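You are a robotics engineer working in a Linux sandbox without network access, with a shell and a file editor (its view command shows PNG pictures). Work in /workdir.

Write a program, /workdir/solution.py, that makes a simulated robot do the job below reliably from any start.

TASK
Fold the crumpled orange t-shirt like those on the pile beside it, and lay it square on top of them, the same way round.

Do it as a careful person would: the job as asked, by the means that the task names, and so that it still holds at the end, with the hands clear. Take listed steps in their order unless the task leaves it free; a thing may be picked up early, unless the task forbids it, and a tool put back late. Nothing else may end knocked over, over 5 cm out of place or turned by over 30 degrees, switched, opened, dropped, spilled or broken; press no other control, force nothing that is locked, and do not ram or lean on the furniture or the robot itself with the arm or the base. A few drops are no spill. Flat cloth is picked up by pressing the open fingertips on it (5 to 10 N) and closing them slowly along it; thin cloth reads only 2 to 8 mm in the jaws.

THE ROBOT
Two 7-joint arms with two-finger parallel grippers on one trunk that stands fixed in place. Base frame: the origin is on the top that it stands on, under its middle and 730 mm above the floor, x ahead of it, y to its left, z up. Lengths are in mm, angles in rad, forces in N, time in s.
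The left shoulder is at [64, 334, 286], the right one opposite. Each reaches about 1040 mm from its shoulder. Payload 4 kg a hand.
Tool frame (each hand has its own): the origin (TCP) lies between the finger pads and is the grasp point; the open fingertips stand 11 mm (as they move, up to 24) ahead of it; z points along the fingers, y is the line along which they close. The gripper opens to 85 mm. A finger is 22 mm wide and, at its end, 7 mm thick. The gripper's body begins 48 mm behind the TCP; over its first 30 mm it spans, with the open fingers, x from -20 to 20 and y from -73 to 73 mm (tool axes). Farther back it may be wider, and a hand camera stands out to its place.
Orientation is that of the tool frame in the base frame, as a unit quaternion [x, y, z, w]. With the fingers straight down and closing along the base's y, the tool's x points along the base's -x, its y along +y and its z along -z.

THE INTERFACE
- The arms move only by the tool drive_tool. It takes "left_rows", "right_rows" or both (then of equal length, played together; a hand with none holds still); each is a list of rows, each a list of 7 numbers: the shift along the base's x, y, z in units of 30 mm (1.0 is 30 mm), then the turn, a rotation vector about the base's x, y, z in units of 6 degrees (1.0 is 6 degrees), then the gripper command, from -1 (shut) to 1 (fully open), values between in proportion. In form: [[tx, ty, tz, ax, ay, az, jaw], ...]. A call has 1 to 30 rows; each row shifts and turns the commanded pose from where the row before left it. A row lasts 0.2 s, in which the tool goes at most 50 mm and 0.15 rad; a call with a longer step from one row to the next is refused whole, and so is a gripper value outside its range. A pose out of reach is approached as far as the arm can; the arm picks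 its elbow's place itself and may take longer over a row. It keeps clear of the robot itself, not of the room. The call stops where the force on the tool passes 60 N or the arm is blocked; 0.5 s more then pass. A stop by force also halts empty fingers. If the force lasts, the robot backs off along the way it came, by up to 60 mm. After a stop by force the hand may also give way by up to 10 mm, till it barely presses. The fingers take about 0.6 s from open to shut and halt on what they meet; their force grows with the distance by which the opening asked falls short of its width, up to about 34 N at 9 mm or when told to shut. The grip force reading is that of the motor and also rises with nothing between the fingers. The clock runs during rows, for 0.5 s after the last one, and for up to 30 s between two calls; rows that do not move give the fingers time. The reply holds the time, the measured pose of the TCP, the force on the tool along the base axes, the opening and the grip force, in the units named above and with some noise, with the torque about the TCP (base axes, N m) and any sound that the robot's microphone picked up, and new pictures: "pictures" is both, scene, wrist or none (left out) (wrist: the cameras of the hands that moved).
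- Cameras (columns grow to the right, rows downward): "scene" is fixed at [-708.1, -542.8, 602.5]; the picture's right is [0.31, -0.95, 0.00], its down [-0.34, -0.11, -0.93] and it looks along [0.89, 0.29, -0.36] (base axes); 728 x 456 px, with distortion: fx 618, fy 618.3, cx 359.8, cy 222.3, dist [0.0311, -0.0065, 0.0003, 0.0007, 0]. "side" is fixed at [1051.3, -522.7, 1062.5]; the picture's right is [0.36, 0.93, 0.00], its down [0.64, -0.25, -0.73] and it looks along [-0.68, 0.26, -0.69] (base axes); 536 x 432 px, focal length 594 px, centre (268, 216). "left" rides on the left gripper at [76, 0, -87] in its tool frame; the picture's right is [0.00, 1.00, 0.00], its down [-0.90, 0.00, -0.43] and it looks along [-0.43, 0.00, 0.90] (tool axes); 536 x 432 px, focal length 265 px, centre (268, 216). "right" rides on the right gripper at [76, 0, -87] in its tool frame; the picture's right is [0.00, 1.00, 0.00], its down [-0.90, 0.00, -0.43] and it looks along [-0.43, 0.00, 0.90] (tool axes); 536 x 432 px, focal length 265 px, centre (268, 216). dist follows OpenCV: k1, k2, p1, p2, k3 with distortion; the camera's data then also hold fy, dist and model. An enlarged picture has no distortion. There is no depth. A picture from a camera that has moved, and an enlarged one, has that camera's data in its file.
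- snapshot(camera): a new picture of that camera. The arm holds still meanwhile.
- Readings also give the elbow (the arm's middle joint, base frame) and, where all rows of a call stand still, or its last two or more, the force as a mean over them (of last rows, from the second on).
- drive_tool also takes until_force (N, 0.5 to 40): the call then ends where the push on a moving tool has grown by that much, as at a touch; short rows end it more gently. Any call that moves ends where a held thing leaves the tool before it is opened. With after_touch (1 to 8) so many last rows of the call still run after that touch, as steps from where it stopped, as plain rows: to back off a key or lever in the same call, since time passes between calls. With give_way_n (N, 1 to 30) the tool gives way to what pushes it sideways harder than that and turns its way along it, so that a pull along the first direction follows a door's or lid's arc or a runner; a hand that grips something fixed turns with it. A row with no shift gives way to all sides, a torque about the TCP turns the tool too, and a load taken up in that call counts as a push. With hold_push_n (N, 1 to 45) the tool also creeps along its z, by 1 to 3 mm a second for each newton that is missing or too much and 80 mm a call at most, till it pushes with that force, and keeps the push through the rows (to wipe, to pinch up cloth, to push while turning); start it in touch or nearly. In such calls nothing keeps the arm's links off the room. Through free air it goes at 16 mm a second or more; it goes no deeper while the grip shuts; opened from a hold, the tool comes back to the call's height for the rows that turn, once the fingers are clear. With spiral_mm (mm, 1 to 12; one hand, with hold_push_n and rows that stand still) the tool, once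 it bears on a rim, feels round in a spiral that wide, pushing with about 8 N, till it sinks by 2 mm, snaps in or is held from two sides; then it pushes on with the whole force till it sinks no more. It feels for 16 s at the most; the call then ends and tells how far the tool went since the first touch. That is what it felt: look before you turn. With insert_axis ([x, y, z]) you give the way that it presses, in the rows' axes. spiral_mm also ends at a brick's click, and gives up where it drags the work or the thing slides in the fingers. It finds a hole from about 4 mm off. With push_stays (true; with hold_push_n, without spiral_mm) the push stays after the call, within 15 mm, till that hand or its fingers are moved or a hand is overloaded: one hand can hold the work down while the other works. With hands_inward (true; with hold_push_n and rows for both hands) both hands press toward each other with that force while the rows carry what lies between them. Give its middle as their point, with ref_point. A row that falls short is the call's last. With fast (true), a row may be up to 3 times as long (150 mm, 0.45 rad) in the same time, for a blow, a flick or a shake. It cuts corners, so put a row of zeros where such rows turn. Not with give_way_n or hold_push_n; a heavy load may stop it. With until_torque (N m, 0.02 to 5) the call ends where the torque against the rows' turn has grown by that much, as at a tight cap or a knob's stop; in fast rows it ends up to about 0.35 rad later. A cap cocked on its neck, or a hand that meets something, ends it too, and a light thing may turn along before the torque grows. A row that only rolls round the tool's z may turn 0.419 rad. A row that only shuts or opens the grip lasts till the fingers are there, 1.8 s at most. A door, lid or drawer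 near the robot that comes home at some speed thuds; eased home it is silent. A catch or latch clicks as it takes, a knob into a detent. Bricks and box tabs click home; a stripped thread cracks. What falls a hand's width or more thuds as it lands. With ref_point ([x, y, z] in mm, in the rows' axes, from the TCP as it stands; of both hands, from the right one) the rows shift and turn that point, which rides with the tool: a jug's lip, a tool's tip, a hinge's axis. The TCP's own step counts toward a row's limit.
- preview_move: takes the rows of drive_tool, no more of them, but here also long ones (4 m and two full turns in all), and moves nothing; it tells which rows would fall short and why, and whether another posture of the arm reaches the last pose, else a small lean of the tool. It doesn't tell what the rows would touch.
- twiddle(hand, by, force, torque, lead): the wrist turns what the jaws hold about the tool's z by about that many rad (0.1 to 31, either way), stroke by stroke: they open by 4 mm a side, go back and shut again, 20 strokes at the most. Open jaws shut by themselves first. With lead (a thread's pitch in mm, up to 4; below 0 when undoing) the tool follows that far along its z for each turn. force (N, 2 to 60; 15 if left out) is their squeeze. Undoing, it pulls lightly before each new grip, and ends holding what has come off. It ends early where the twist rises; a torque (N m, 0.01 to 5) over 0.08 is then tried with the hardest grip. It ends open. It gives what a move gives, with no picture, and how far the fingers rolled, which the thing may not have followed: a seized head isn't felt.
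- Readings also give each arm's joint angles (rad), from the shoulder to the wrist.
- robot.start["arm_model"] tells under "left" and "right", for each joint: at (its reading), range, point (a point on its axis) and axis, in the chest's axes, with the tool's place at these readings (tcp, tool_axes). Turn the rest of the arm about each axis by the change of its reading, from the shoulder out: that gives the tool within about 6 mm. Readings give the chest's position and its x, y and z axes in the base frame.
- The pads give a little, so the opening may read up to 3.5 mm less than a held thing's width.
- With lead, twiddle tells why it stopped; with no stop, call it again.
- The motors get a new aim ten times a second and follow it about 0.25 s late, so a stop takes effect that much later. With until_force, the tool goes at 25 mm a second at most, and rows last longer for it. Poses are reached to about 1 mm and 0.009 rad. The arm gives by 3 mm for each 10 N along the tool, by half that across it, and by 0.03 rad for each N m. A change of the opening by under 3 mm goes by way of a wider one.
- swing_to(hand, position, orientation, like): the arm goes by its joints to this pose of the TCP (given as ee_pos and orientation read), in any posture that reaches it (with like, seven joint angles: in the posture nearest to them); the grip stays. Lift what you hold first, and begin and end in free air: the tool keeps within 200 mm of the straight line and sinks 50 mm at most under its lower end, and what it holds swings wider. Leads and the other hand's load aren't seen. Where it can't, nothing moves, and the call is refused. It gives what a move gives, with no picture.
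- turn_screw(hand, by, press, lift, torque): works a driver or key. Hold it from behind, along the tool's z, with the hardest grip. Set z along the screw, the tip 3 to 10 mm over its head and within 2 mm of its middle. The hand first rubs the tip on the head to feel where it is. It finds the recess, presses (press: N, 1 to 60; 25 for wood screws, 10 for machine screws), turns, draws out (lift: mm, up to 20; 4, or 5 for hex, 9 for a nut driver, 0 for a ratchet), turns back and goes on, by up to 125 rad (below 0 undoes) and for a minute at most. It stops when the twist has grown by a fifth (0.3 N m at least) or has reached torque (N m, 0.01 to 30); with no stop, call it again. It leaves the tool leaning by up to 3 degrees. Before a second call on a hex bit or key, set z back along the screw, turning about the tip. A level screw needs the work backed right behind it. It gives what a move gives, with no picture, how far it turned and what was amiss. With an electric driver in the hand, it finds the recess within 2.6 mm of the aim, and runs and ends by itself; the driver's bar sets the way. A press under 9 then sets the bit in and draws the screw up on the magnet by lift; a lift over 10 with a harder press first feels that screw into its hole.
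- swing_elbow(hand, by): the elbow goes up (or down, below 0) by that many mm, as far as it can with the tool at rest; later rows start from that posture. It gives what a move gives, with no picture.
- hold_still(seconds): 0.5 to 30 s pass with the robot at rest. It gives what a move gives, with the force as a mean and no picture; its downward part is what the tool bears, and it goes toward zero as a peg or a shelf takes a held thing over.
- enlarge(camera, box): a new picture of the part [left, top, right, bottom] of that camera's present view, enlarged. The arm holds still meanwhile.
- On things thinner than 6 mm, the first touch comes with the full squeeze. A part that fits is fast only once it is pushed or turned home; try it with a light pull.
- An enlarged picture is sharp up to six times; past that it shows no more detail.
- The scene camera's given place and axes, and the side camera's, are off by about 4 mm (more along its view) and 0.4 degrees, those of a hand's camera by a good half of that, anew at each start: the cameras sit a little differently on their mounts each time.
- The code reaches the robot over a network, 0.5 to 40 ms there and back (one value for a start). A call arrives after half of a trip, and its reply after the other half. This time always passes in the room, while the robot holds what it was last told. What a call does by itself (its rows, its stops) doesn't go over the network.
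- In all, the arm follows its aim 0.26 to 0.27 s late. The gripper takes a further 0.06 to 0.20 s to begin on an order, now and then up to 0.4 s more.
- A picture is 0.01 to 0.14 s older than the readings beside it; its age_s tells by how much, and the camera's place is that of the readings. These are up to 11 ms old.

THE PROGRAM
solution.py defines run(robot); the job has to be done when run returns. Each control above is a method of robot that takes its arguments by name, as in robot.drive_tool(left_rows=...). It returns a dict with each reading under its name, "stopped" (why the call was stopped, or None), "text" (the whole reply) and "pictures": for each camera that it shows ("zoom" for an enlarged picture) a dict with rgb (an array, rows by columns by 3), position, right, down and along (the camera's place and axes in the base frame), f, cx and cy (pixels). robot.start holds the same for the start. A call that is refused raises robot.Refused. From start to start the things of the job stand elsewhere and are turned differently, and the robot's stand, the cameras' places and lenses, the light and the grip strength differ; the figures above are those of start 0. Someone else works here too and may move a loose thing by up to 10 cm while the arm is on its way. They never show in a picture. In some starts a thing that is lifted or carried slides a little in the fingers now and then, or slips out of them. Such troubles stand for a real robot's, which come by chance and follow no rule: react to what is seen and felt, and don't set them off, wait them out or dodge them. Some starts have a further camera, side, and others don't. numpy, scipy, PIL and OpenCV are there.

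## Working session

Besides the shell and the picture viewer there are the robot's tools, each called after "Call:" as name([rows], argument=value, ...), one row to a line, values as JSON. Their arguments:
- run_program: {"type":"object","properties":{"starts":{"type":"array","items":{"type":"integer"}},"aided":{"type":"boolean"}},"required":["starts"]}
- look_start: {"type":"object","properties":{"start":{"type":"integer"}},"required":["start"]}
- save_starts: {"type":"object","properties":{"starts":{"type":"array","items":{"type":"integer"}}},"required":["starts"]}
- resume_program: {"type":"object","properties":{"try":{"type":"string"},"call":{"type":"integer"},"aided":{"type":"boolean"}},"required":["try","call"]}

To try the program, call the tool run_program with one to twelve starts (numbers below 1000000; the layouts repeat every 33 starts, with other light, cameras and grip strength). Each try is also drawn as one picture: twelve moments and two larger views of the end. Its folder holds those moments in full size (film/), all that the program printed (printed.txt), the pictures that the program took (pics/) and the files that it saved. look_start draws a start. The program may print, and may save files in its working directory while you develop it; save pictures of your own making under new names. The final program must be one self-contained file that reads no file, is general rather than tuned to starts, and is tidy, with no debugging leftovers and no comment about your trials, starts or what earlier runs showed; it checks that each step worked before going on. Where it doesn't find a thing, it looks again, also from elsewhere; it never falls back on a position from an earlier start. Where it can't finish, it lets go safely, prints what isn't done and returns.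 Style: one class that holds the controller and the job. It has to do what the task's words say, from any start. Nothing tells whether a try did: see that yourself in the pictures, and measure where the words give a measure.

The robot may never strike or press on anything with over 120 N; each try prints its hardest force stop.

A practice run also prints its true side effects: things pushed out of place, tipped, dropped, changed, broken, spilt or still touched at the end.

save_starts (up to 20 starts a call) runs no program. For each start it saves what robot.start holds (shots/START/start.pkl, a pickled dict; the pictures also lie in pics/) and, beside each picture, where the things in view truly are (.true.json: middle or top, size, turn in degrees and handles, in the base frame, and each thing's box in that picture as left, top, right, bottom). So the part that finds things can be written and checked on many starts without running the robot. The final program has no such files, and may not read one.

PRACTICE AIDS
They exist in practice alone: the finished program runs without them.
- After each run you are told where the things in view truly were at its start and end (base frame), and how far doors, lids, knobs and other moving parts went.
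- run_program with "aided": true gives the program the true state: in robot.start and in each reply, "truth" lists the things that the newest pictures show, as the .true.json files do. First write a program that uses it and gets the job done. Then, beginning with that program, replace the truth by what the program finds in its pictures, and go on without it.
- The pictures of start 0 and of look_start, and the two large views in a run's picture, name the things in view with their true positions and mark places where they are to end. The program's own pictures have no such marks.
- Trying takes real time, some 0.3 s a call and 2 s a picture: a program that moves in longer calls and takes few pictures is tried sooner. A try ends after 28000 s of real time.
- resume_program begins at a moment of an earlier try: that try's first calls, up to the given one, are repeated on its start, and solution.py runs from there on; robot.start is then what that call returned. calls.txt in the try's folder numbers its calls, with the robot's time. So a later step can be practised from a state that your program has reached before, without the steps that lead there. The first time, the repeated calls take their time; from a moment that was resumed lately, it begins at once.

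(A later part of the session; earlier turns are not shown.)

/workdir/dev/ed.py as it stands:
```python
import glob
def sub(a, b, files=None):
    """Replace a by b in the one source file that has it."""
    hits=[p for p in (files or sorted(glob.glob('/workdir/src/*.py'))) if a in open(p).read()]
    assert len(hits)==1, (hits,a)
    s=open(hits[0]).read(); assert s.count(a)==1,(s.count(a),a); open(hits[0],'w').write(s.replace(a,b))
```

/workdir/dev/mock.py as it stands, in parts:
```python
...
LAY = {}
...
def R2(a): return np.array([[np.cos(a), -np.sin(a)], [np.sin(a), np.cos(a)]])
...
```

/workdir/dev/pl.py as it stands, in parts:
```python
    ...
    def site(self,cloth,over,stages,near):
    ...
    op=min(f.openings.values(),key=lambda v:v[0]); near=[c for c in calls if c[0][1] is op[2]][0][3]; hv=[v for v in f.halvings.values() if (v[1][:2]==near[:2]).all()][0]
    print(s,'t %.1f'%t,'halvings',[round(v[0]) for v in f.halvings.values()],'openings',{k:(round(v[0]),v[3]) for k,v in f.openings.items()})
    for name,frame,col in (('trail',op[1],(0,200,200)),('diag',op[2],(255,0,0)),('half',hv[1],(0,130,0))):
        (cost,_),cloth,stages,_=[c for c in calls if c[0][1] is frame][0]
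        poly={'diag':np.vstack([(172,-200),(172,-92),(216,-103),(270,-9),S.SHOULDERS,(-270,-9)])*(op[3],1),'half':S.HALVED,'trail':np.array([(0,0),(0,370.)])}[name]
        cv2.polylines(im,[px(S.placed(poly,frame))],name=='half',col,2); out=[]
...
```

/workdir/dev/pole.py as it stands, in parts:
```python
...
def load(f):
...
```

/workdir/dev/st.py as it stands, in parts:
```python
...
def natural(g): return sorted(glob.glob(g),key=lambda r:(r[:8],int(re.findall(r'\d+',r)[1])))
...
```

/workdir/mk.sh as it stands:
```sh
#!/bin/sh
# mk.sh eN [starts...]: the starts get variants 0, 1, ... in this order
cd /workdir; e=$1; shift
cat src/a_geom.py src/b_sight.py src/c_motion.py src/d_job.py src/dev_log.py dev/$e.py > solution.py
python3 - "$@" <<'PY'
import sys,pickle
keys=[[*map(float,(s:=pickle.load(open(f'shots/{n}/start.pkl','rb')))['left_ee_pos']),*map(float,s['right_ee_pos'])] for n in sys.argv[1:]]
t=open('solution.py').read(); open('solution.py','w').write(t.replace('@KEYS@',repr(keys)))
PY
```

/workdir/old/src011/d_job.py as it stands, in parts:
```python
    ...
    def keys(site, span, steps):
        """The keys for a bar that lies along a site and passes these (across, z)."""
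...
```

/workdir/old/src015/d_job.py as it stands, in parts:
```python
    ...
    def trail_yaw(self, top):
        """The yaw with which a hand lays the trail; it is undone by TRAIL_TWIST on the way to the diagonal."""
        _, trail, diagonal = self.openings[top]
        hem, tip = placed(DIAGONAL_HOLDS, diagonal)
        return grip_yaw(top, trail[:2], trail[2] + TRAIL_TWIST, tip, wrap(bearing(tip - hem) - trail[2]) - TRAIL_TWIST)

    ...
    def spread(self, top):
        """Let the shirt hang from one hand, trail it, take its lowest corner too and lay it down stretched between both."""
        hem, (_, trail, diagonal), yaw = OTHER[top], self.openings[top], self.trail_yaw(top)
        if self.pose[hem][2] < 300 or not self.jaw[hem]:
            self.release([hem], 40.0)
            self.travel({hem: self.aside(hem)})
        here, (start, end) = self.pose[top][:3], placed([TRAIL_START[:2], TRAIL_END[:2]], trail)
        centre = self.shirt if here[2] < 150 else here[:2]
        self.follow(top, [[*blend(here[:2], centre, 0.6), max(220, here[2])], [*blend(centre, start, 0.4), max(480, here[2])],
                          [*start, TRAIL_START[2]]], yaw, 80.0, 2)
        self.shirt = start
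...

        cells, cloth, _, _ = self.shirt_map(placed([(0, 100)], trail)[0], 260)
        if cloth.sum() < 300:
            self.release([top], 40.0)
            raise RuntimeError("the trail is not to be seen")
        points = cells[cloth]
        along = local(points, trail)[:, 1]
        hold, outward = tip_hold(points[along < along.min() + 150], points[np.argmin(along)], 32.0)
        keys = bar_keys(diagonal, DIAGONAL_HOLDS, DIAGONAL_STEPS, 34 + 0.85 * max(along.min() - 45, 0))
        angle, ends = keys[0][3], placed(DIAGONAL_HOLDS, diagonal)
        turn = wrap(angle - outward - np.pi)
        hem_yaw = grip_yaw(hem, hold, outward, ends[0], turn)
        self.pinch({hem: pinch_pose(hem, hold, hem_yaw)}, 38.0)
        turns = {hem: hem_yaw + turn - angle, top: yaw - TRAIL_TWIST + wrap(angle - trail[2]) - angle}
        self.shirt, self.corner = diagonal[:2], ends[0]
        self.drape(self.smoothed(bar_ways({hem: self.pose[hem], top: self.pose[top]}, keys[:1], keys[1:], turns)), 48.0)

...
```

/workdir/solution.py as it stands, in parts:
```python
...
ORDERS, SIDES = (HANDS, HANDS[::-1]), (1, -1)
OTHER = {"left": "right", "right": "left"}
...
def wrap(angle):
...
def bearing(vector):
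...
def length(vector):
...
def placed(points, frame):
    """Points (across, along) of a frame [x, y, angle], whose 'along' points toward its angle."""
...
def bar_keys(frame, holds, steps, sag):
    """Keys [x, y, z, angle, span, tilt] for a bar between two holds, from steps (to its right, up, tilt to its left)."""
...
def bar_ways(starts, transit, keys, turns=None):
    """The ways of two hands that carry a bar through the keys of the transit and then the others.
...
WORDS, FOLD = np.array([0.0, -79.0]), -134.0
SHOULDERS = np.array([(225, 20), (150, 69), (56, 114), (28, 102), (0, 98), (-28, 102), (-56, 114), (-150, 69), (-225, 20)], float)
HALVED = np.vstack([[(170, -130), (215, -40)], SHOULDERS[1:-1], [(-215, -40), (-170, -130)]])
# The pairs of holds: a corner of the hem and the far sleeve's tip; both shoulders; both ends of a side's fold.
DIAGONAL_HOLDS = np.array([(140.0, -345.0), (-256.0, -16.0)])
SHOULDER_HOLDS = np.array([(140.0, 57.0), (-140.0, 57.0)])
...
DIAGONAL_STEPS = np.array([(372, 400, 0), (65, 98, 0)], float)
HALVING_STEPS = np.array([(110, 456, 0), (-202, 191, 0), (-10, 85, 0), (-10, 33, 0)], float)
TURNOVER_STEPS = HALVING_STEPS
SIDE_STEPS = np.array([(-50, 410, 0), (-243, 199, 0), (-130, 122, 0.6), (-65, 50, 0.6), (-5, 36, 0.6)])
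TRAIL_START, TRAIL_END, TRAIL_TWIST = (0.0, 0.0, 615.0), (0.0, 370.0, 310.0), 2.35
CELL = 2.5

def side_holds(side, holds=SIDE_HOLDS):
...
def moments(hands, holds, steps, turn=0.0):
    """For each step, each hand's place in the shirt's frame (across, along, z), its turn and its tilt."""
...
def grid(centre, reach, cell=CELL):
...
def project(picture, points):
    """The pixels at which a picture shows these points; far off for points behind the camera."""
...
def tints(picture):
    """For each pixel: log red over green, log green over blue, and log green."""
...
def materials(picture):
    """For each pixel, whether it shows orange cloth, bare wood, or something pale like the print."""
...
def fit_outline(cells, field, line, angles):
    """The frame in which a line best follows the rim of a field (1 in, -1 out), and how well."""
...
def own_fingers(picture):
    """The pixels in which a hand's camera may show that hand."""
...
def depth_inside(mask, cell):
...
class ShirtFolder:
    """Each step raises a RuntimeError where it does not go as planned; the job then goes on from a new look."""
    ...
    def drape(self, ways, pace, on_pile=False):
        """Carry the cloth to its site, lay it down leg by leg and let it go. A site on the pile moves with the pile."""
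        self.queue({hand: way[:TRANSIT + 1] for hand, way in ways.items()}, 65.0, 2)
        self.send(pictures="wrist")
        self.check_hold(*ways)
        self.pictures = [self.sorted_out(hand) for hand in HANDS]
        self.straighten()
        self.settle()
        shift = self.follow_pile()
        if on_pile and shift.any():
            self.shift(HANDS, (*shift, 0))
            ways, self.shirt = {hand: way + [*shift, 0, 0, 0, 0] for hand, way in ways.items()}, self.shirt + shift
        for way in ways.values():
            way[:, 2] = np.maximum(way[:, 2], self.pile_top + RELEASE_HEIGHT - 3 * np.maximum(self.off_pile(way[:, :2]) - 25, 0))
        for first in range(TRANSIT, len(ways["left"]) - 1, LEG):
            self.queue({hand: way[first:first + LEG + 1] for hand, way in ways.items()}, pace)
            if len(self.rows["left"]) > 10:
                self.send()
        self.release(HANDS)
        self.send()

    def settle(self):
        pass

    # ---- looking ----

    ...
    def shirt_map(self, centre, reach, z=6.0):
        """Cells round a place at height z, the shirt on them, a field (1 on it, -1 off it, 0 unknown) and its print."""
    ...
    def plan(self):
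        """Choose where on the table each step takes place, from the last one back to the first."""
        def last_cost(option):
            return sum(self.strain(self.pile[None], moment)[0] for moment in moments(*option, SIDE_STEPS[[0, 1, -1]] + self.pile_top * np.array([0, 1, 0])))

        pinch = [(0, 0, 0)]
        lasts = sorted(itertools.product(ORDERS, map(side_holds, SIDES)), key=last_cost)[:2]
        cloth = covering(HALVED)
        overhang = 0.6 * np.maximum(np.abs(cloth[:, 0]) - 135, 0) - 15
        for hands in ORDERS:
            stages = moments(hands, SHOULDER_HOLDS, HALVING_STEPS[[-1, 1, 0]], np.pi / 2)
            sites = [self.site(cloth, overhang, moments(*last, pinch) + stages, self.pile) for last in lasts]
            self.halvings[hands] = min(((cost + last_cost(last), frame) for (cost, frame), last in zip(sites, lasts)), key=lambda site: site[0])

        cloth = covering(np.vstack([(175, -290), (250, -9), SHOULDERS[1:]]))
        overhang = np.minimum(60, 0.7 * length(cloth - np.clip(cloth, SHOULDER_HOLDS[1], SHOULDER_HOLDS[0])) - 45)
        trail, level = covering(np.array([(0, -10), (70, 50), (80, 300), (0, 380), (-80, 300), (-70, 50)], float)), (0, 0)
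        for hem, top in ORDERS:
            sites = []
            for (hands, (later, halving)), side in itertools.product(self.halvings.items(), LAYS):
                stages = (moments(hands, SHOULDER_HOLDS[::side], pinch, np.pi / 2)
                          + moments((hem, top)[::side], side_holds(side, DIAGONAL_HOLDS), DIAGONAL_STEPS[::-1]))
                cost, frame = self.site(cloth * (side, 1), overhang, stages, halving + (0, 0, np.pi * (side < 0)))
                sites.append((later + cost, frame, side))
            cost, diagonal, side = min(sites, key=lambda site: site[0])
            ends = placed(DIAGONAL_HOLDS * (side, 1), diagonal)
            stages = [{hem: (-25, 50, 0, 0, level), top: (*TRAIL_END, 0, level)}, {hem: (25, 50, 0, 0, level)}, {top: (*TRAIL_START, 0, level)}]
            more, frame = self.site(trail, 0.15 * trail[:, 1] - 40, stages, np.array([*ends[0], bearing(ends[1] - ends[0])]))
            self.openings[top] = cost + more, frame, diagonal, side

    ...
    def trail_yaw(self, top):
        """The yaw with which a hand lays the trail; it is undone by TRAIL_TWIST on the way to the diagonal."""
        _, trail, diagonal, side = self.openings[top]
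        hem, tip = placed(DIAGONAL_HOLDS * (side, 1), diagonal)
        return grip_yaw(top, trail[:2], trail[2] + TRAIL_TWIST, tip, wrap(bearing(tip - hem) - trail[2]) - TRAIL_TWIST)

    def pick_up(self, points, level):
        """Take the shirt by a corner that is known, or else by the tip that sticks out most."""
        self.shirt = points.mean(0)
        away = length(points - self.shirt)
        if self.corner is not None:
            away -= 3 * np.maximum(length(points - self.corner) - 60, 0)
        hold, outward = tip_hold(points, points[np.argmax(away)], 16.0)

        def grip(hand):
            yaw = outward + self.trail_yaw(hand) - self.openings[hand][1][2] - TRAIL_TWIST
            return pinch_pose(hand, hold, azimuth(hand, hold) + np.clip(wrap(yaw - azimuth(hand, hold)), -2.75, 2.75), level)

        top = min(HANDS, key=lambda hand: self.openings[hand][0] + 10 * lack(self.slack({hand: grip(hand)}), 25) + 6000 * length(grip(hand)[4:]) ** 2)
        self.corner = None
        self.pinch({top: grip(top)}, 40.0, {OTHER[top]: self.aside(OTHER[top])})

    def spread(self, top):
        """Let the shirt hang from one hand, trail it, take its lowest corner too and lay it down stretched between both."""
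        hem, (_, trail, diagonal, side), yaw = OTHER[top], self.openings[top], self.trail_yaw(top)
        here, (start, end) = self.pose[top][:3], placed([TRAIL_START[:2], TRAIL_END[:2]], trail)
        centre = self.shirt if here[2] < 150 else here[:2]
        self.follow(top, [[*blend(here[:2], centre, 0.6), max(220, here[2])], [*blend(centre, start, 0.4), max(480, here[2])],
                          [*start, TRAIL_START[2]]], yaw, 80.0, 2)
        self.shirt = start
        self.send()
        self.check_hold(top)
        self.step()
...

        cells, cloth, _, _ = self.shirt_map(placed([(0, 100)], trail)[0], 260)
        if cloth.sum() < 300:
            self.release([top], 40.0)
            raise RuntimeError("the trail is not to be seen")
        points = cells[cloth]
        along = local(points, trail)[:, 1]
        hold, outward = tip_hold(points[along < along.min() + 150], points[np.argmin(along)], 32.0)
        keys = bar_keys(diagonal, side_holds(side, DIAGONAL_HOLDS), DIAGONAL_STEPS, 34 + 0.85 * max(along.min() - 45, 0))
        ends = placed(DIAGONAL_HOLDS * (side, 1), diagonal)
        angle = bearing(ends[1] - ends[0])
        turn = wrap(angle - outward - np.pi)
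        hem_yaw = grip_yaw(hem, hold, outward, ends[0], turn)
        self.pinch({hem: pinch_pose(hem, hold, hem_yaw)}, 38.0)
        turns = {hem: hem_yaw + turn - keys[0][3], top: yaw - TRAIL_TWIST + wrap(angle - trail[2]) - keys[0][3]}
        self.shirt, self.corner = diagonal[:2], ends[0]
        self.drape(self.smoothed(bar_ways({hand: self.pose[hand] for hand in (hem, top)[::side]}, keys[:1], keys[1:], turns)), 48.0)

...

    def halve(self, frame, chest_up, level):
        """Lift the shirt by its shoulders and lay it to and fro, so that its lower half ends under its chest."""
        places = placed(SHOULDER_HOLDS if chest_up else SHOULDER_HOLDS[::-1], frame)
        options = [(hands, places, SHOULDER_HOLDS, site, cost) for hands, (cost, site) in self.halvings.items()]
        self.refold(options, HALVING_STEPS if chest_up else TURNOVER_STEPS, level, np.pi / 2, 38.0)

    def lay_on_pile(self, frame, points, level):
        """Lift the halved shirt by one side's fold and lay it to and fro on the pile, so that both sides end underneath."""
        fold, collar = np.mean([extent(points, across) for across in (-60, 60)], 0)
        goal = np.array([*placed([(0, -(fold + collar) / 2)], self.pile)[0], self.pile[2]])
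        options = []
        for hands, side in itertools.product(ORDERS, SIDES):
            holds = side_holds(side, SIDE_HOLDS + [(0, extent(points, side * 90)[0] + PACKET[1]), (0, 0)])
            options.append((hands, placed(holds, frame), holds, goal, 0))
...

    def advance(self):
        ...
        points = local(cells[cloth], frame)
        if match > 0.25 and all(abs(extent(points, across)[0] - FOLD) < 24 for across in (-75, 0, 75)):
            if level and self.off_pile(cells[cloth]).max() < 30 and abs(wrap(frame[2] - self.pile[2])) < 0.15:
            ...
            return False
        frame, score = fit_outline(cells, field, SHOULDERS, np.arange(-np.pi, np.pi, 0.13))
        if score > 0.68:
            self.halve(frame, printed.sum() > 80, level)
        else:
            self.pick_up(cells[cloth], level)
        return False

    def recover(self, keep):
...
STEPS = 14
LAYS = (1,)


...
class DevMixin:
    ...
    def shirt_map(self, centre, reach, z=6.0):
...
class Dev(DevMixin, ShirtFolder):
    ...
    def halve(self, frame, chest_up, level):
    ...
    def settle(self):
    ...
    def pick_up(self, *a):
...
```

```bash
cd /workdir; ls runs/016_start6 runs/016_start6/film; python3 - <<'EOF'
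import cv2,numpy as np,glob,json,sys
sys.path.insert(0,'dev')
import importlib.util
tiles=[]
for s in (1,2,6,9,11,13,19):
    fs=sorted(glob.glob(f'runs/016_start{s}/pics/*scene.png'))[-1:]+[f for f in sorted(glob.glob(f'runs/016_start{s}/pics/*side.png'))[-1:]]
    tr=[l for l in open(f'runs/016_start{s}/log.txt') if 'TRUTH' in l][-1]; c=np.array(eval(tr[tr.index('{'):])['centre'])
    for f in fs:
        j=json.load(open(f[:-4]+'.json')) if glob.glob(f[:-4]+'.json') else json.load(open(sorted(glob.glob(f'runs/016_start{s}/pics/000_'+f.split('_')[-1][:-4]+'.json'))[0]))
        d=c-(0,0,25)-np.array(j['position']); u=j['cx']+j['f']*(d@j['right'])/(d@j['along']); v=j['cy']+j['f']*(d@j['down'])/(d@j['along']); k=j['f']/(d@j['along'])*210
        im=cv2.imread(f); M=np.array([[190/k,0,190-u*190/k],[0,190/k,150-v*190/k]]); t=cv2.warpAffine(im,M,(380,300),flags=cv2.INTER_CUBIC); cv2.putText(t,str(s),(4,18),0,.6,(0,255,0),2); tiles.append(t)
while len(tiles)%4: tiles.append(0*tiles[0])
cv2.imwrite('dev/o.png',np.vstack([np.hstack(tiles[i:i+4]) for i in range(0,len(tiles),4)]))
EOF
```

```text
runs/016_start6:
calls.txt
film
film.png
log.txt
pics
printed.txt
solution.py

runs/016_start6/film:
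00_0s.png
01_15s.png
02_27s.png
03_41s.png
04_55s.png
05_67s.png
06_80s.png
07_93s.png
08_109s.png
09_115s.png
10_133s.png
11_137s.png
```

View /workdir/dev/o.png

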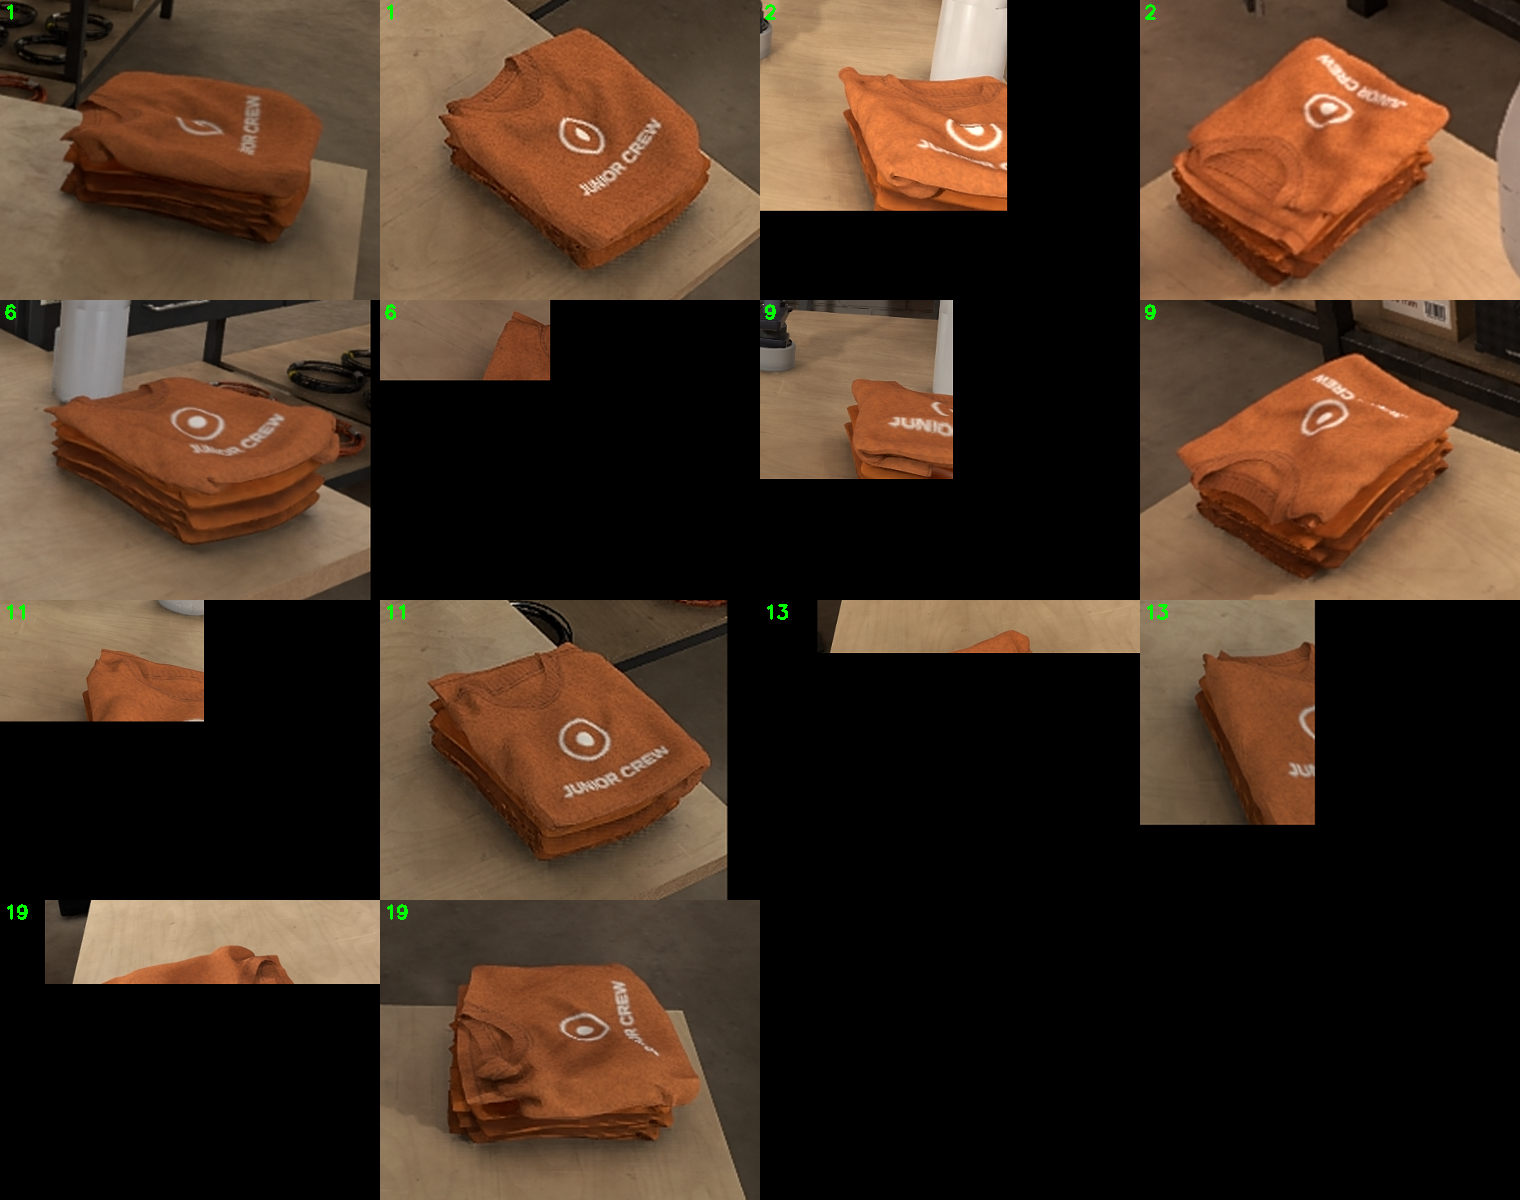

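View /workdir/runs/016_start6/film.png

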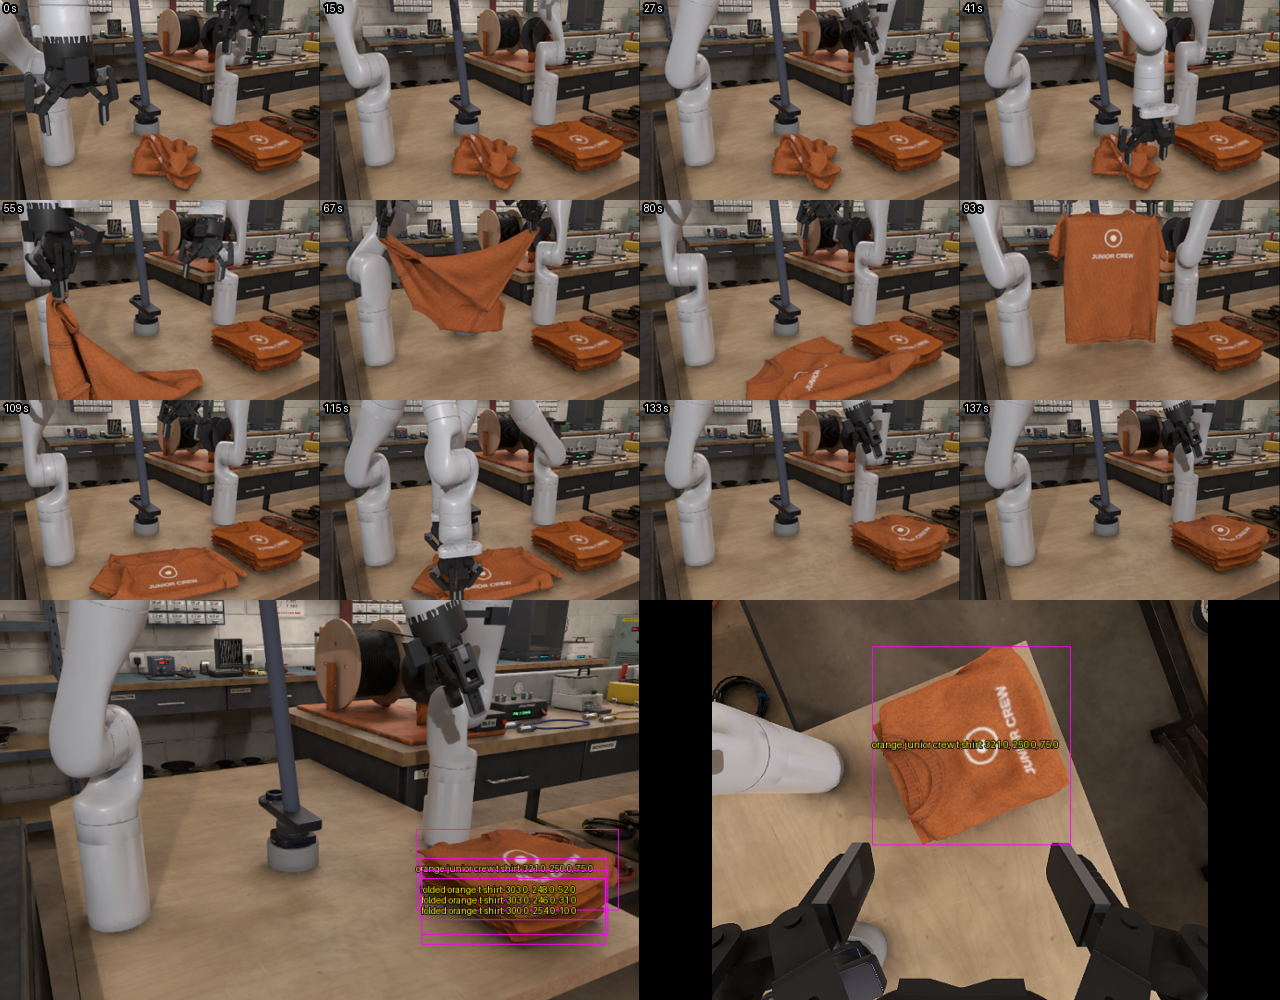

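```bash
cd /workdir; grep -h TRUTH runs/016_start6/log.txt | tail -1; grep -h "^pile" runs/016_start*/log.txt | cut -c1-330; cat start0/pics/000_scene.json | head -c 1500; echo; cat shots/4/pics/*side*.true.json | head -c 2500
```

```text
     TRUTH {'centre': [321.0, 250.0, 75.0], 'corners': [[194.0, 143.0, 68.0], [424.0, 149.0, 92.0], [407.0, 361.0, 80.0], [192.0, 333.0, 72.0]], 'top_z': 111.0, 'own_corners': [[206.0, 207.0, 64.0], [230.0, 252.0, 64.0], [314.0, 229.0, 63.0], [311.0, 290.0, 75.0]], 'lies_open': 0.29, 'neck': [205.0, 242.0, 67.0]}
pile [324.02 670.    -2.36] 59.1 {'name': 'folded orange t-shirt', 'centre': [322.0, 672.0, 52.0], 'size': [215.0, 244.0, 21.0], 'yaw': 135.0, 'tilt': 0, 'foot_top_z': [41.0, 62.0]}
pile [403.77 243.83   3.13] 62.9 {'name': 'folded orange t-shirt', 'centre': [403.0, 247.0, 52.0], 'size': [215.0, 244.0, 21.0], 'yaw': 90.0, 'tilt': 0, 'foot_top_z': [41.0, 62.0]}
pile [502.08 247.01   3.14] 60.8 {'name': 'folded orange t-shirt', 'centre': [503.0, 247.0, 52.0], 'size': [215.0, 244.0, 21.0], 'yaw': 90.0, 'tilt': 0, 'foot_top_z': [41.0, 62.0]}
pile [404.7  247.52   3.13] 50.7 {'name': 'folded orange t-shirt', 'centre': [403.0, 247.0, 52.0], 'size': [215.0, 244.0, 21.0], 'yaw': 90.0, 'tilt': 0, 'foot_top_z': [41.0, 62.0]}
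pile [ 811.   -251.82    2.36] 62.9 {'name': 'folded orange t-shirt', 'centre': [814.0, -251.0, 52.0], 'size': [215.0, 244.0, 21.0], 'yaw': 45.0, 'tilt': 0, 'foot_top_z': [41.0, 62.0]}
pile [ 739.27 -253.06    2.36] 61.1 {'name': 'folded orange t-shirt', 'centre': [743.0, -251.0, 52.0], 'size': [215.0, 244.0, 21.0], 'yaw': 45.0, 'tilt': 0, 'foot_top_z': [41.0, 62.0]}
pile [303.02 244.14  -3.13] 56.8 {'name': 'folded orange t-shirt', 'centre': [303.0, 248.0, 52.0], 'size': [215.0, 244.0, 21.0], 'yaw': 90.0, 'tilt': 0, 'foot_top_z': [41.0, 62.0]}
pile [404.5  246.75  -3.14] 65.1 {'name': 'folded orange t-shirt', 'centre': [403.0, 247.0, 52.0], 'size': [215.0, 244.0, 21.0], 'yaw': 90.0, 'tilt': 0, 'foot_top_z': [41.0, 62.0]}
pile [402.78 247.66   3.14] 64.7 {'name': 'folded orange t-shirt', 'centre': [403.0, 247.0, 52.0], 'size': [215.0, 244.0, 21.0], 'yaw': 90.0, 'tilt': 0, 'foot_top_z': [41.0, 62.0]}
pile [304.12 245.12   3.13] 57.5 {'name': 'folded orange t-shirt', 'centre': [303.0, 248.0, 52.0], 'size': [215.0, 244.0, 21.0], 'yaw': 90.0, 'tilt': 0, 'foot_top_z': [41.0, 62.0]}
pile [401.06 243.75   3.14] 62.8 {'name': 'folded orange t-shirt', 'centre': [403.0, 247.0, 52.0], 'size': [215.0, 244.0, 21.0], 'yaw': 90.0, 'tilt': 0, 'foot_top_z': [41.0, 62.0]}
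pile [404.33 248.48   3.14] 53.9 {'name': 'folded orange t-shirt', 'centre': [403.0, 247.0, 52.0], 'size': [215.0, 244.0, 21.0], 'yaw': 90.0, 'tilt': 0, 'foot_top_z': [41.0, 62.0]}
{"position": [-708.1, -542.8, 602.5], "right": [0.3087, -0.9512, 0.0], "down": [-0.342, -0.111, -0.9331], "along": [0.8875, 0.288, -0.3596], "f": 618.0, "cx": 359.8, "cy": 222.3, "fy": 618.3, "dist": [0.0311, -0.0065, 0.0003, 0.0007, 0], "model": "radial", "age_s": 0.044}
{"time_s": 0.0, "things": [{"name": "orange junior crew t-shirt", "centre": [345.0, -110.0, 26.0], "corners": [[375.0, -226.0, 3.0], [494.0, -102.0, 8.0], [316.0, 16.0, 6.0], [211.0, -112.0, 30.0]], "top_z": 80.0, "own_corners": [[324.0, -54.0, 6.0], [370.0, -82.0, 2.0], [311.0, -118.0, 1.0], [491.0, -114.0, 7.0]], "lies_open": 0.2, "neck": [382.0, -151.0, 2.0], "box": [199, 241, 352, 401]}, {"name": "folded orange t-shirt", "centre": [403.0, 247.0, 52.0], "size": [215.0, 244.0, 21.0], "yaw": 90.0, "tilt": 0, "foot_top_z": [41.0, 62.0], "box": [423, 336, 536, 432]}, {"name": "folded orange t-shirt", "centre": [403.0, 246.0, 31.0], "size": [215.0, 244.0, 21.0], "yaw": 91.0, "tilt": 0, "foot_top_z": [19.0, 43.0], "box": [419, 355, 436, 432]}, {"name": "folded orange t-shirt", "centre": [400.0, 254.0, 10.0], "size": [215.0, 244.0, 21.0], "yaw": 89.0, "tilt": 0, "foot_top_z": [-2.0, 22.0]}]}
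```

```bash
cd /workdir; cat > /tmp/e.py <<'EOF'
import sys; sys.path.insert(0,'/workdir/dev')
from ed import sub
sub('''        _, trail, diagonal, side = self.openings[top]
        hem, tip = placed(DIAGONAL_HOLDS * (side, 1), diagonal)
''','''        _, trail, diagonal = self.openings[top]
        hem, tip = placed(DIAGONAL_HOLDS, diagonal)
''')
sub('''(_, trail, diagonal, side), yaw = OTHER''','''(_, trail, diagonal), yaw = OTHER''')
sub('''        keys = bar_keys(diagonal, side_holds(side, DIAGONAL_HOLDS), DIAGONAL_STEPS, 34 + 0.85 * max(along.min() - 45, 0))
        ends = placed(DIAGONAL_HOLDS * (side, 1), diagonal)
        angle = bearing(ends[1] - ends[0])
''','''        keys = bar_keys(diagonal, DIAGONAL_HOLDS, DIAGONAL_STEPS, 34 + 0.85 * max(along.min() - 45, 0))
        angle, ends = keys[0][3], placed(DIAGONAL_HOLDS, diagonal)
''')
sub('''        turns = {hem: hem_yaw + turn - keys[0][3], top: yaw - TRAIL_TWIST + wrap(angle - trail[2]) - keys[0][3]}
''','''        turns = {hem: hem_yaw + turn - angle, top: yaw - TRAIL_TWIST - angle + wrap(angle - trail[2])}
''')
sub('''bar_ways({hand: self.pose[hand] for hand in (hem, top)[::side]}, keys[:1]''','''bar_ways({hem: self.pose[hem], top: self.pose[top]}, keys[:1]''')
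sub('''            for (hands, (later, halving)), side in itertools.product(self.halvings.items(), LAYS):
                stages = (moments(hands, SHOULDER_HOLDS[::side], pinch, np.pi / 2)
                          + moments((hem, top)[::side], side_holds(side, DIAGONAL_HOLDS), DIAGONAL_STEPS[::-1]))
                cost, frame = self.site(cloth * (side, 1), overhang, stages, halving + (0, 0, np.pi * (side < 0)))
                sites.append((later + cost, frame, side))
            cost, diagonal, side = min(sites, key=lambda site: site[0])
            ends = placed(DIAGONAL_HOLDS * (side, 1), diagonal)
''','''            for hands, (later, halving) in self.halvings.items():
                stages = moments(hands, SHOULDER_HOLDS, pinch, np.pi / 2) + moments((hem, top), DIAGONAL_HOLDS, DIAGONAL_STEPS[::-1])
                cost, frame = self.site(cloth, overhang, stages, halving)
                sites.append((later + cost, frame))
            cost, diagonal = min(sites, key=lambda site: site[0])
            ends = placed(DIAGONAL_HOLDS, diagonal)
''')
sub('''cost + more, frame, diagonal, side''','''cost + more, frame, diagonal''')
sub('''
LAYS = (1,)''','')
sub('''TURNOVER_STEPS = HALVING_STEPS
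''','')
sub('''HALVING_STEPS = np.array([(110, 456, 0), (-202''','''HALVING_STEPS = np.array([(140, 452, 0), (-40, 385, 0), (-202''')
sub('HALVING_STEPS[[-1, 1, 0]]','HALVING_STEPS[[-1, 2, 0]]')
sub('''        self.settle()
''','')
sub('''    def settle(self):
        pass

''','')
sub('''    def halve(self, frame, chest_up, level):''','''    def halve(self, frame, level):''')
sub('''placed(SHOULDER_HOLDS if chest_up else SHOULDER_HOLDS[::-1], frame)''','''placed(SHOULDER_HOLDS, frame)''')
sub('''HALVING_STEPS if chest_up else TURNOVER_STEPS''','''HALVING_STEPS''')
sub('''        if score > 0.68:
            self.halve(frame, printed.sum() > 80, level)
        else:
            self.pick_up(cells[cloth], level)
        return False
''','''        if score > 0.68 and (length(cells[printed] - frame[:2]) < 130).sum() > 80:
            self.halve(frame, level)
        else:
            self.pick_up(cells, cloth, field, level)
        return False
''')
sub('''    def pick_up(self, points, level):
        """Take the shirt by a corner that is known, or else by the tip that sticks out most."""
        self.shirt = points.mean(0)
        away = length(points - self.shirt)
''','''    def pick_up(self, cells, cloth, field, level):
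        """Take the shirt by a sleeve that lies flat, else by a corner that is known, else by the tip that sticks out most."""
        points = cells[cloth]
        fits = [(*fit_outline(cells, field, side_holds(side, SLEEVE), TURNS), side) for side in SIDES]
        frame, score, side = max(fits, key=lambda fit: fit[1])
        if score > 0.85:
            self.corner = placed(SLEEVE[3:4] * (side, 1), frame)[0]
        away = length(points - self.shirt)
''')
sub('''np.arange(-np.pi, np.pi, 0.13))''','''TURNS)''')
sub('''HALVED = ''','''SLEEVE = np.array([(171, -140), (172, -92), (216, -103), (270, -9), (150, 69)], float)
HALVED = ''')
sub('''CELL = 2.5''','''CELL, TURNS = 2.5, np.arange(-np.pi, np.pi, 0.13)''')
sub('''placed([(0, -(fold + collar) / 2)], self.pile)''','''placed([(0, 4 - (fold + collar) / 2)], self.pile)''')
sub('''- FOLD) < 24 for''','''- FOLD) < 32 for''')
EOF
python3 /tmp/e.py; sed -i "s/(op\[3\],1)/(1,1)/; s/(round(v\[0\]),v\[3\])/round(v[0])/" dev/pl.py; ./mk.sh e11
cat > dev/vis.py <<'EOF'
"""vis.py RUNGLOB: replay the perception on every 'after' picture."""
import sys,json,re,importlib.util; sys.path.insert(0,'dev')
from st import *
import mock
spec=importlib.util.spec_from_file_location('S','/workdir/solution.py'); S=importlib.util.module_from_spec(spec); spec.loader.exec_module(S)
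np.set_printoptions(precision=2,suppress=True,linewidth=200)
def load(f):
    p=json.load(open(f[:-4]+'.json')); p['rgb']=cv2.imread(f)[...,::-1].copy(); p['position']=np.array(p['position'])
    p['materials']=S.materials(p)*~S.own_fingers(p)[...,None]; p['light']=S.tints(p)[...,2].copy(); return p
def folder(s):
    x,y,a=mock.LAY[s%33]; a=np.radians(a); tb=lambda p:(np.asarray(p,float)-(x,y))@mock.R2(a)
    f=S.ShirtFolder.__new__(S.ShirtFolder); f.area=S.grid((300,0),900,5.); T=tb(mock.TABLE)
    m=np.zeros(f.area.shape[:2],np.uint8); cv2.fillPoly(m,[((T-f.area[0,0])/5).round().astype(np.int32)[:,::-1]],1); f.table=S.depth_inside(m>0,5.)
    f.pile=np.array([*tb((0,0)),S.wrap(np.pi-a)]); f.pile_top=62.; return f
def views(globs,want):
    for run in [r for g in globs.split(',') for r in natural(g)]:
        f=folder(int(re.findall(r'start(\d+)',run)[0]))
        for tag,(files,tr) in stages(run).items():
            if want(tag):
                pics=[load(x) for x in files]; c=np.array(tr['centre'][:2])
                f.pictures=[min(pics,key=lambda p:S.length(S.project(p,np.array([*c,0]))-(268,150)))]
                yield run,tag,f,tr,c
if __name__=='__main__':
  for run,tag,f,tr,c in views(sys.argv[1],lambda t:t.startswith('after') and 'lay' not in t):
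    cells,cloth,field,printed=f.shirt_map(c,380)
    fr,sc=S.fit_outline(cells,field,S.SHOULDERS,S.TURNS); out=[]
    for side in (1,-1):
        g,s=S.fit_outline(cells,field,S.side_holds(side,S.SLEEVE),S.TURNS); tip=S.placed(S.SLEEVE[3:4]*(side,1),g)[0]
        d=S.length(np.array(tr['own_corners'])[:,:2]-tip); out.append('%.2f %s%3d'%(s,'abcd'[d.argmin()],d.min()))
    print(run[5:].ljust(12),tag.ljust(16),'sh %.2f print %4d'%(sc,(S.length(cells[printed]-fr[:2])<130).sum()),out)
EOF
python3 dev/vis.py 'runs/016_*,runs/015_*'
```

```text
Traceback (most recent call last):
  File "/workdir/dev/vis.py", line 26, in <module>
    fr,sc=S.fit_outline(cells,field,S.SHOULDERS,S.TURNS); out=[]
          ~~~~~~~~~~~~~^^^^^^^^^^^^^^^^^^^^^^^^^^^^^^^^^
  File "/workdir/solution.py", line 1060, in g
    r = f(*a, **k); note('  >', name, r); return r
                    ~~~~^^^^^^^^^^^^^^^^
  File "/workdir/solution.py", line 1053, in note
    print(*a, file=_LOG[0], flush=True)
                   ~~~~^^^
IndexError: list index out of range
```

```bash
cd /workdir; sed -i "s/^np.set_printoptions/S._LOG[:]=[open('\/dev\/null','w')]\nnp.set_printoptions/" dev/vis.py; python3 dev/vis.py 'runs/016_*,runs/015_*'
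```

```text
016_start1   after start      sh 0.42 print   80 ['0.60 c128', '0.60 d  7']
016_start1   after spread     sh 0.85 print  323 ['0.87 c  5', '0.60 c  8']
016_start1   after halve      sh 0.52 print  444 ['0.69 d 90', '0.63 d 85']
016_start2   after start      sh 0.45 print  100 ['0.57 c126', '0.59 d  5']
016_start2   after spread     sh 0.88 print  590 ['0.86 c 10', '0.60 c 12']
016_start2   after halve      sh 0.48 print  516 ['0.63 c 48', '0.67 c 49']
016_start4   after start      sh 0.43 print   90 ['0.62 c130', '0.62 d 10']
016_start4   after spread     sh 0.88 print  335 ['0.87 c 11', '0.60 c 13']
016_start4   after halve      sh 0.51 print  460 ['0.62 c 72', '0.59 c 70']
016_start4   after spread'    sh 0.63 print  462 ['0.54 d 27', '0.48 d 55']
016_start5   after start      sh 0.42 print   91 ['0.59 c125', '0.60 d 11']
016_start5   after spread     sh 0.80 print    0 ['0.53 d 35', '0.53 d 42']
016_start5   after halve      sh 0.50 print  311 ['0.64 c 26', '0.62 d 75']
016_start5   after spread'    sh 0.63 print    0 ['0.55 d 70', '0.65 c 29']
016_start6   after start      sh 0.42 print   88 ['0.57 c130', '0.60 d  8']
016_start6   after spread     sh 0.89 print  348 ['0.90 c  9', '0.60 c 11']
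016_start6   after halve      sh 0.46 print  450 ['0.61 c 56', '0.53 c 53']
016_start8   after start      sh 0.41 print  100 ['0.57 c127', '0.61 d  7']
016_start8   after spread     sh 0.77 print    0 ['0.52 d 17', '0.54 d 45']
016_start8   after halve      sh 0.59 print  349 ['0.62 c 14', '0.61 c 21']
016_start8   after spread'    sh 0.50 print    0 ['0.56 d 59', '0.45 a 23']
016_start9   after start      sh 0.44 print   87 ['0.61 c128', '0.61 d  8']
016_start9   after spread     sh 0.89 print  407 ['0.87 c 10', '0.58 c 13']
016_start9   after halve      sh 0.47 print  461 ['0.65 d100', '0.56 c 79']
016_start10  after start      sh 0.45 print  122 ['0.61 c123', '0.56 d  6']
016_start10  after spread     sh 0.79 print    0 ['0.59 c  8', '0.88 c  5']
016_start10  after halve      sh 0.43 print  346 ['0.59 c 86', '0.60 c 83']
016_start10  after spread'    sh 0.48 print    0 ['0.69 a  4', '0.69 a  5']
016_start10  after pick_up    sh 0.49 print    0 ['0.66 b 86', '0.68 a  6']
016_start11  after start      sh 0.43 print   93 ['0.56 c124', '0.59 d  8']
016_start11  after spread     sh 0.70 print  323 ['0.68 c 32', '0.56 c 25']
016_start11  after halve      sh 0.48 print  519 ['0.65 d 85', '0.61 d 87']
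016_start12  after start      sh 0.42 print  104 ['0.60 c125', '0.58 d  8']
016_start12  after spread     sh 0.63 print    0 ['0.50 d 53', '0.53 d 43']
016_start12  after spread'    sh 0.45 print  182 ['0.63 c 18', '0.63 c 18']
016_start12  after pick_up    sh 0.44 print  179 ['0.62 c 18', '0.62 c 17']
016_start13  after start      sh 0.51 print   93 ['0.58 c125', '0.58 d  8']
016_start13  after spread     sh 0.82 print  319 ['0.87 c  6', '0.60 c 10']
016_start13  after halve      sh 0.53 print  486 ['0.69 d 93', '0.69 d 92']
016_start19  after start      sh 0.42 print   96 ['0.57 c126', '0.59 d  7']
016_start19  after spread     sh 0.92 print  528 ['0.88 c  3', '0.59 c  7']
016_start19  after halve      sh 0.46 print  485 ['0.66 c 70', '0.60 c 70']
015_start0   after start      sh 0.45 print   98 ['0.59 c129', '0.62 d  7']
015_start1   after start      sh 0.42 print   86 ['0.60 c129', '0.61 d  7']
015_start1   after spread     sh 0.87 print  242 ['0.80 c 13', '0.59 c 16']
015_start1   after halve      sh 0.48 print  463 ['0.68 d 71', '0.69 d 71']
015_start2   after start      sh 0.44 print   96 ['0.59 c128', '0.61 d  7']
015_start2   after spread     sh 0.88 print  439 ['0.87 c  8', '0.62 c 10']
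015_start2   after halve      sh 0.63 print  494 ['0.61 c 73', '0.63 c 74']
015_start3   after start      sh 0.43 print   74 ['0.58 c125', '0.57 d 13']
015_start3   after spread     sh 0.89 print  392 ['0.87 c  8', '0.52 d 39']
015_start3   after halve      sh 0.41 print  392 ['0.66 d 86', '0.62 c 86']
015_start4   after start      sh 0.43 print   98 ['0.59 c129', '0.57 d 10']
015_start4   after spread     sh 0.87 print  503 ['0.87 c 12', '0.60 c 16']
015_start4   after halve      sh 0.59 print  493 ['0.53 c101', '0.63 c104']
015_start6   after start      sh 0.42 print   80 ['0.59 c129', '0.61 d  7']
015_start6   after spread     sh 0.91 print  444 ['0.88 c  9', '0.60 c 11']
015_start6   after halve      sh 0.67 print  463 ['0.57 c 88', '0.59 c 93']
015_start11  after start      sh 0.44 print   93 ['0.57 c123', '0.57 d  7']
015_start11  after spread     sh 0.88 print  463 ['0.86 c  9', '0.61 c 12']
015_start11  after halve      sh 0.55 print  469 ['0.61 c 80', '0.66 c 83']
015_start17  after start      sh 0.46 print   99 ['0.57 c128', '0.58 d  6']
015_start17  after spread     sh 0.89 print  351 ['0.52 d 31', '0.51 d 20']
015_start17  after halve      sh 0.63 print  458 ['0.53 c 90', '0.59 c 92']
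015_start19  after start      sh 0.43 print   99 ['0.57 c128', '0.58 d  8']
015_start19  after spread     sh 0.90 print  610 ['0.81 c 27', '0.67 d 26']
015_start19  after halve      sh 0.51 print  503 ['0.63 d 10', '0.62 c 90']
015_start23  after start      sh 0.42 print  106 ['0.59 c131', '0.60 d  5']
015_start23  after spread     sh 0.89 print  348 ['0.90 c  9', '0.61 c 10']
015_start23  after halve      sh 0.46 print  546 ['0.66 c 64', '0.64 c 66']
015_start24  after start      sh 0.51 print   99 ['0.57 c128', '0.60 d  4']
015_start27  after start      sh 0.44 print   99 ['0.61 c129', '0.60 d 11']
```

```bash
cd /workdir; sed -i 's/if score > 0.85:/if score > 0.76:/' src/d_job.py; ./mk.sh e11; python3 dev/ri.py 0 17 24 27; for s in 0 17 24 27; do grep -h "plans\|drape\|TROUBLE\|STAGE" /tmp/mock/$s/log.txt | sed 's/np.float64//g; s/array//g; s/np.int64//g' | cut -c1-420; done
```

```text
['pick_up', 'spread', 'halve', 'lay_on_pile']
start 0: t=101 awake=73 calls=37 wall=15 {(33, 41): -6, (34, 39): -26, (34, 38): -37, (36, 28): -8} [(6, (33, 51), 0.61, 77), (26, (64, 76), 0.2, 134), (-39, (29, 40), 1.16, 362)]
['pick_up', 'spread', 'halve', 'lay_on_pile']
start 17: t=101 awake=73 calls=37 wall=15 {(30, 46): -3, (31, 46): -3, (32, 46): -3} [(21, (34, 35), 0.61, 96), (20, (54, 63), 0.32, 135), (-3, (0, 46), 0.74, 256)]
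['pick_up', 'spread', 'halve', 'lay_on_pile']
start 24: t=101 awake=73 calls=36 wall=14 {(18, 35): -28, (19, 35): -28, (33, 39): -35} [(-28, (34, 17), 0.73, 38), (28, (54, 52), 0.14, 149), (-34, (29, 39), 1.41, 369)]
['pick_up', 'spread', 'halve', 'lay_on_pile']
start 27: t=103 awake=75 calls=38 wall=14 {} [(0, (34, 35), 0.57, 101), (7, (50, 35), 0.69, 73), (10, (0, 13), 0.6, 128)]
plans 2.8 {('left', 'right'): ((40210.20822885088), ([ 260.  , -169.  ,   -2.52])), ('right', 'left'): ((23293.958649632048), ([ 236. , -138. ,    0.6]))} {'right': ((50741.45323494215), ([ 354.  , -181.  ,   -2.28]), ([244.  ,   2.  ,   2.46])), 'left': ((37389.19167830548), ([ 186. , -173. ,    1.6]), ([209.  , -99.  ,   0.66]))}
STAGE pick_up [0.0]
STAGE spread ['left']
  drape ['right', 'left'] least margin 6.0 at ((33), (51)) lean 0.61
STAGE halve [([207.47, -97.55,   0.67]), 0.0]
  drape ['right', 'left'] least margin 26.0 at ((64), (76)) lean 0.2
STAGE lay_on_pile [([ 242.74, -129.1 ,    0.59]), 0.0]
  drape ['right', 'left'] least margin -39.0 at ((29), (40)) lean 1.16
plans 3.0 {('left', 'right'): ((7907.0547588621575), ([ 271.  , -258.  ,    1.78])), ('right', 'left'): ((8867.255437520158), ([236. ,  99. ,   0.3]))} {'right': ((13054.905775047642), ([ 411.  , -297.  ,    2.68]), ([264.  , -48.  ,   2.28])), 'left': ((11135.889572322936), ([ 185.  , -138.  ,    1.34]), ([ 232.  , -137.  ,    0.64]))}
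STAGE pick_up [0.0]
STAGE spread ['left']
  drape ['right', 'left'] least margin 21.0 at ((34), (35)) lean 0.61
STAGE halve [([ 232.11, -135.69,    0.64]), 0.0]
  drape ['right', 'left'] least margin 20.0 at ((54), (63)) lean 0.32
STAGE lay_on_pile [([249.96, 100.1 ,   0.29]), 0.0]
  drape ['left', 'right'] least margin -3.0 at ((0), (46)) lean 0.74
plans 2.3 {('left', 'right'): ((90246.90552796643), ([ 236.  , -146.  ,   -2.42])), ('right', 'left'): ((42424.52542706079), ([ 228.  , -126.  ,    0.72]))} {'right': ((112327.40312870794), ([240.  , -56.  ,  -1.78]), ([209.  , 166.  ,   1.78])), 'left': ((81146.55233431757), ([127.  ,  56.  ,   1.38]), ([182.  , -64.  ,   0.68]))}
STAGE pick_up [0.0]
STAGE spread ['left']
  drape ['right', 'left'] least margin -28.0 at ((34), (17)) lean 0.73
STAGE halve [([184.08, -68.27,   0.66]), 0.0]
  drape ['right', 'left'] least margin 28.0 at ((54), (52)) lean 0.14
STAGE lay_on_pile [([ 234.36, -118.18,    0.72]), 0.0]
  drape ['right', 'left'] least margin -34.0 at ((29), (39)) lean 1.41
plans 2.6 {('left', 'right'): ((10952.586486322949), ([ 248.  , -231.  ,    1.92])), ('right', 'left'): ((13231.90759801905), ([209.  ,  68.  ,   0.12]))} {'right': ((20462.442727412978), ([ 392.  , -219.  ,   -2.36]), ([259. , -25. ,   2.4])), 'left': ((16131.604068996769), ([ 190.  , -133.  ,    1.46]), ([ 217.  , -122.  ,    0.74]))}
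STAGE pick_up [0.0]
STAGE spread ['left']
  drape ['right', 'left'] least margin -0.0 at ((34), (35)) lean 0.57
STAGE halve [([ 217.41, -121.39,    0.74]), 0.0]
  drape ['left', 'right'] least margin 7.0 at ((50), (35)) lean 0.69
STAGE lay_on_pile [([ 225.08, -217.83,    2.  ]), 0.0]
  drape ['left', 'right'] least margin 10.0 at ((0), (13)) lean 0.6
```

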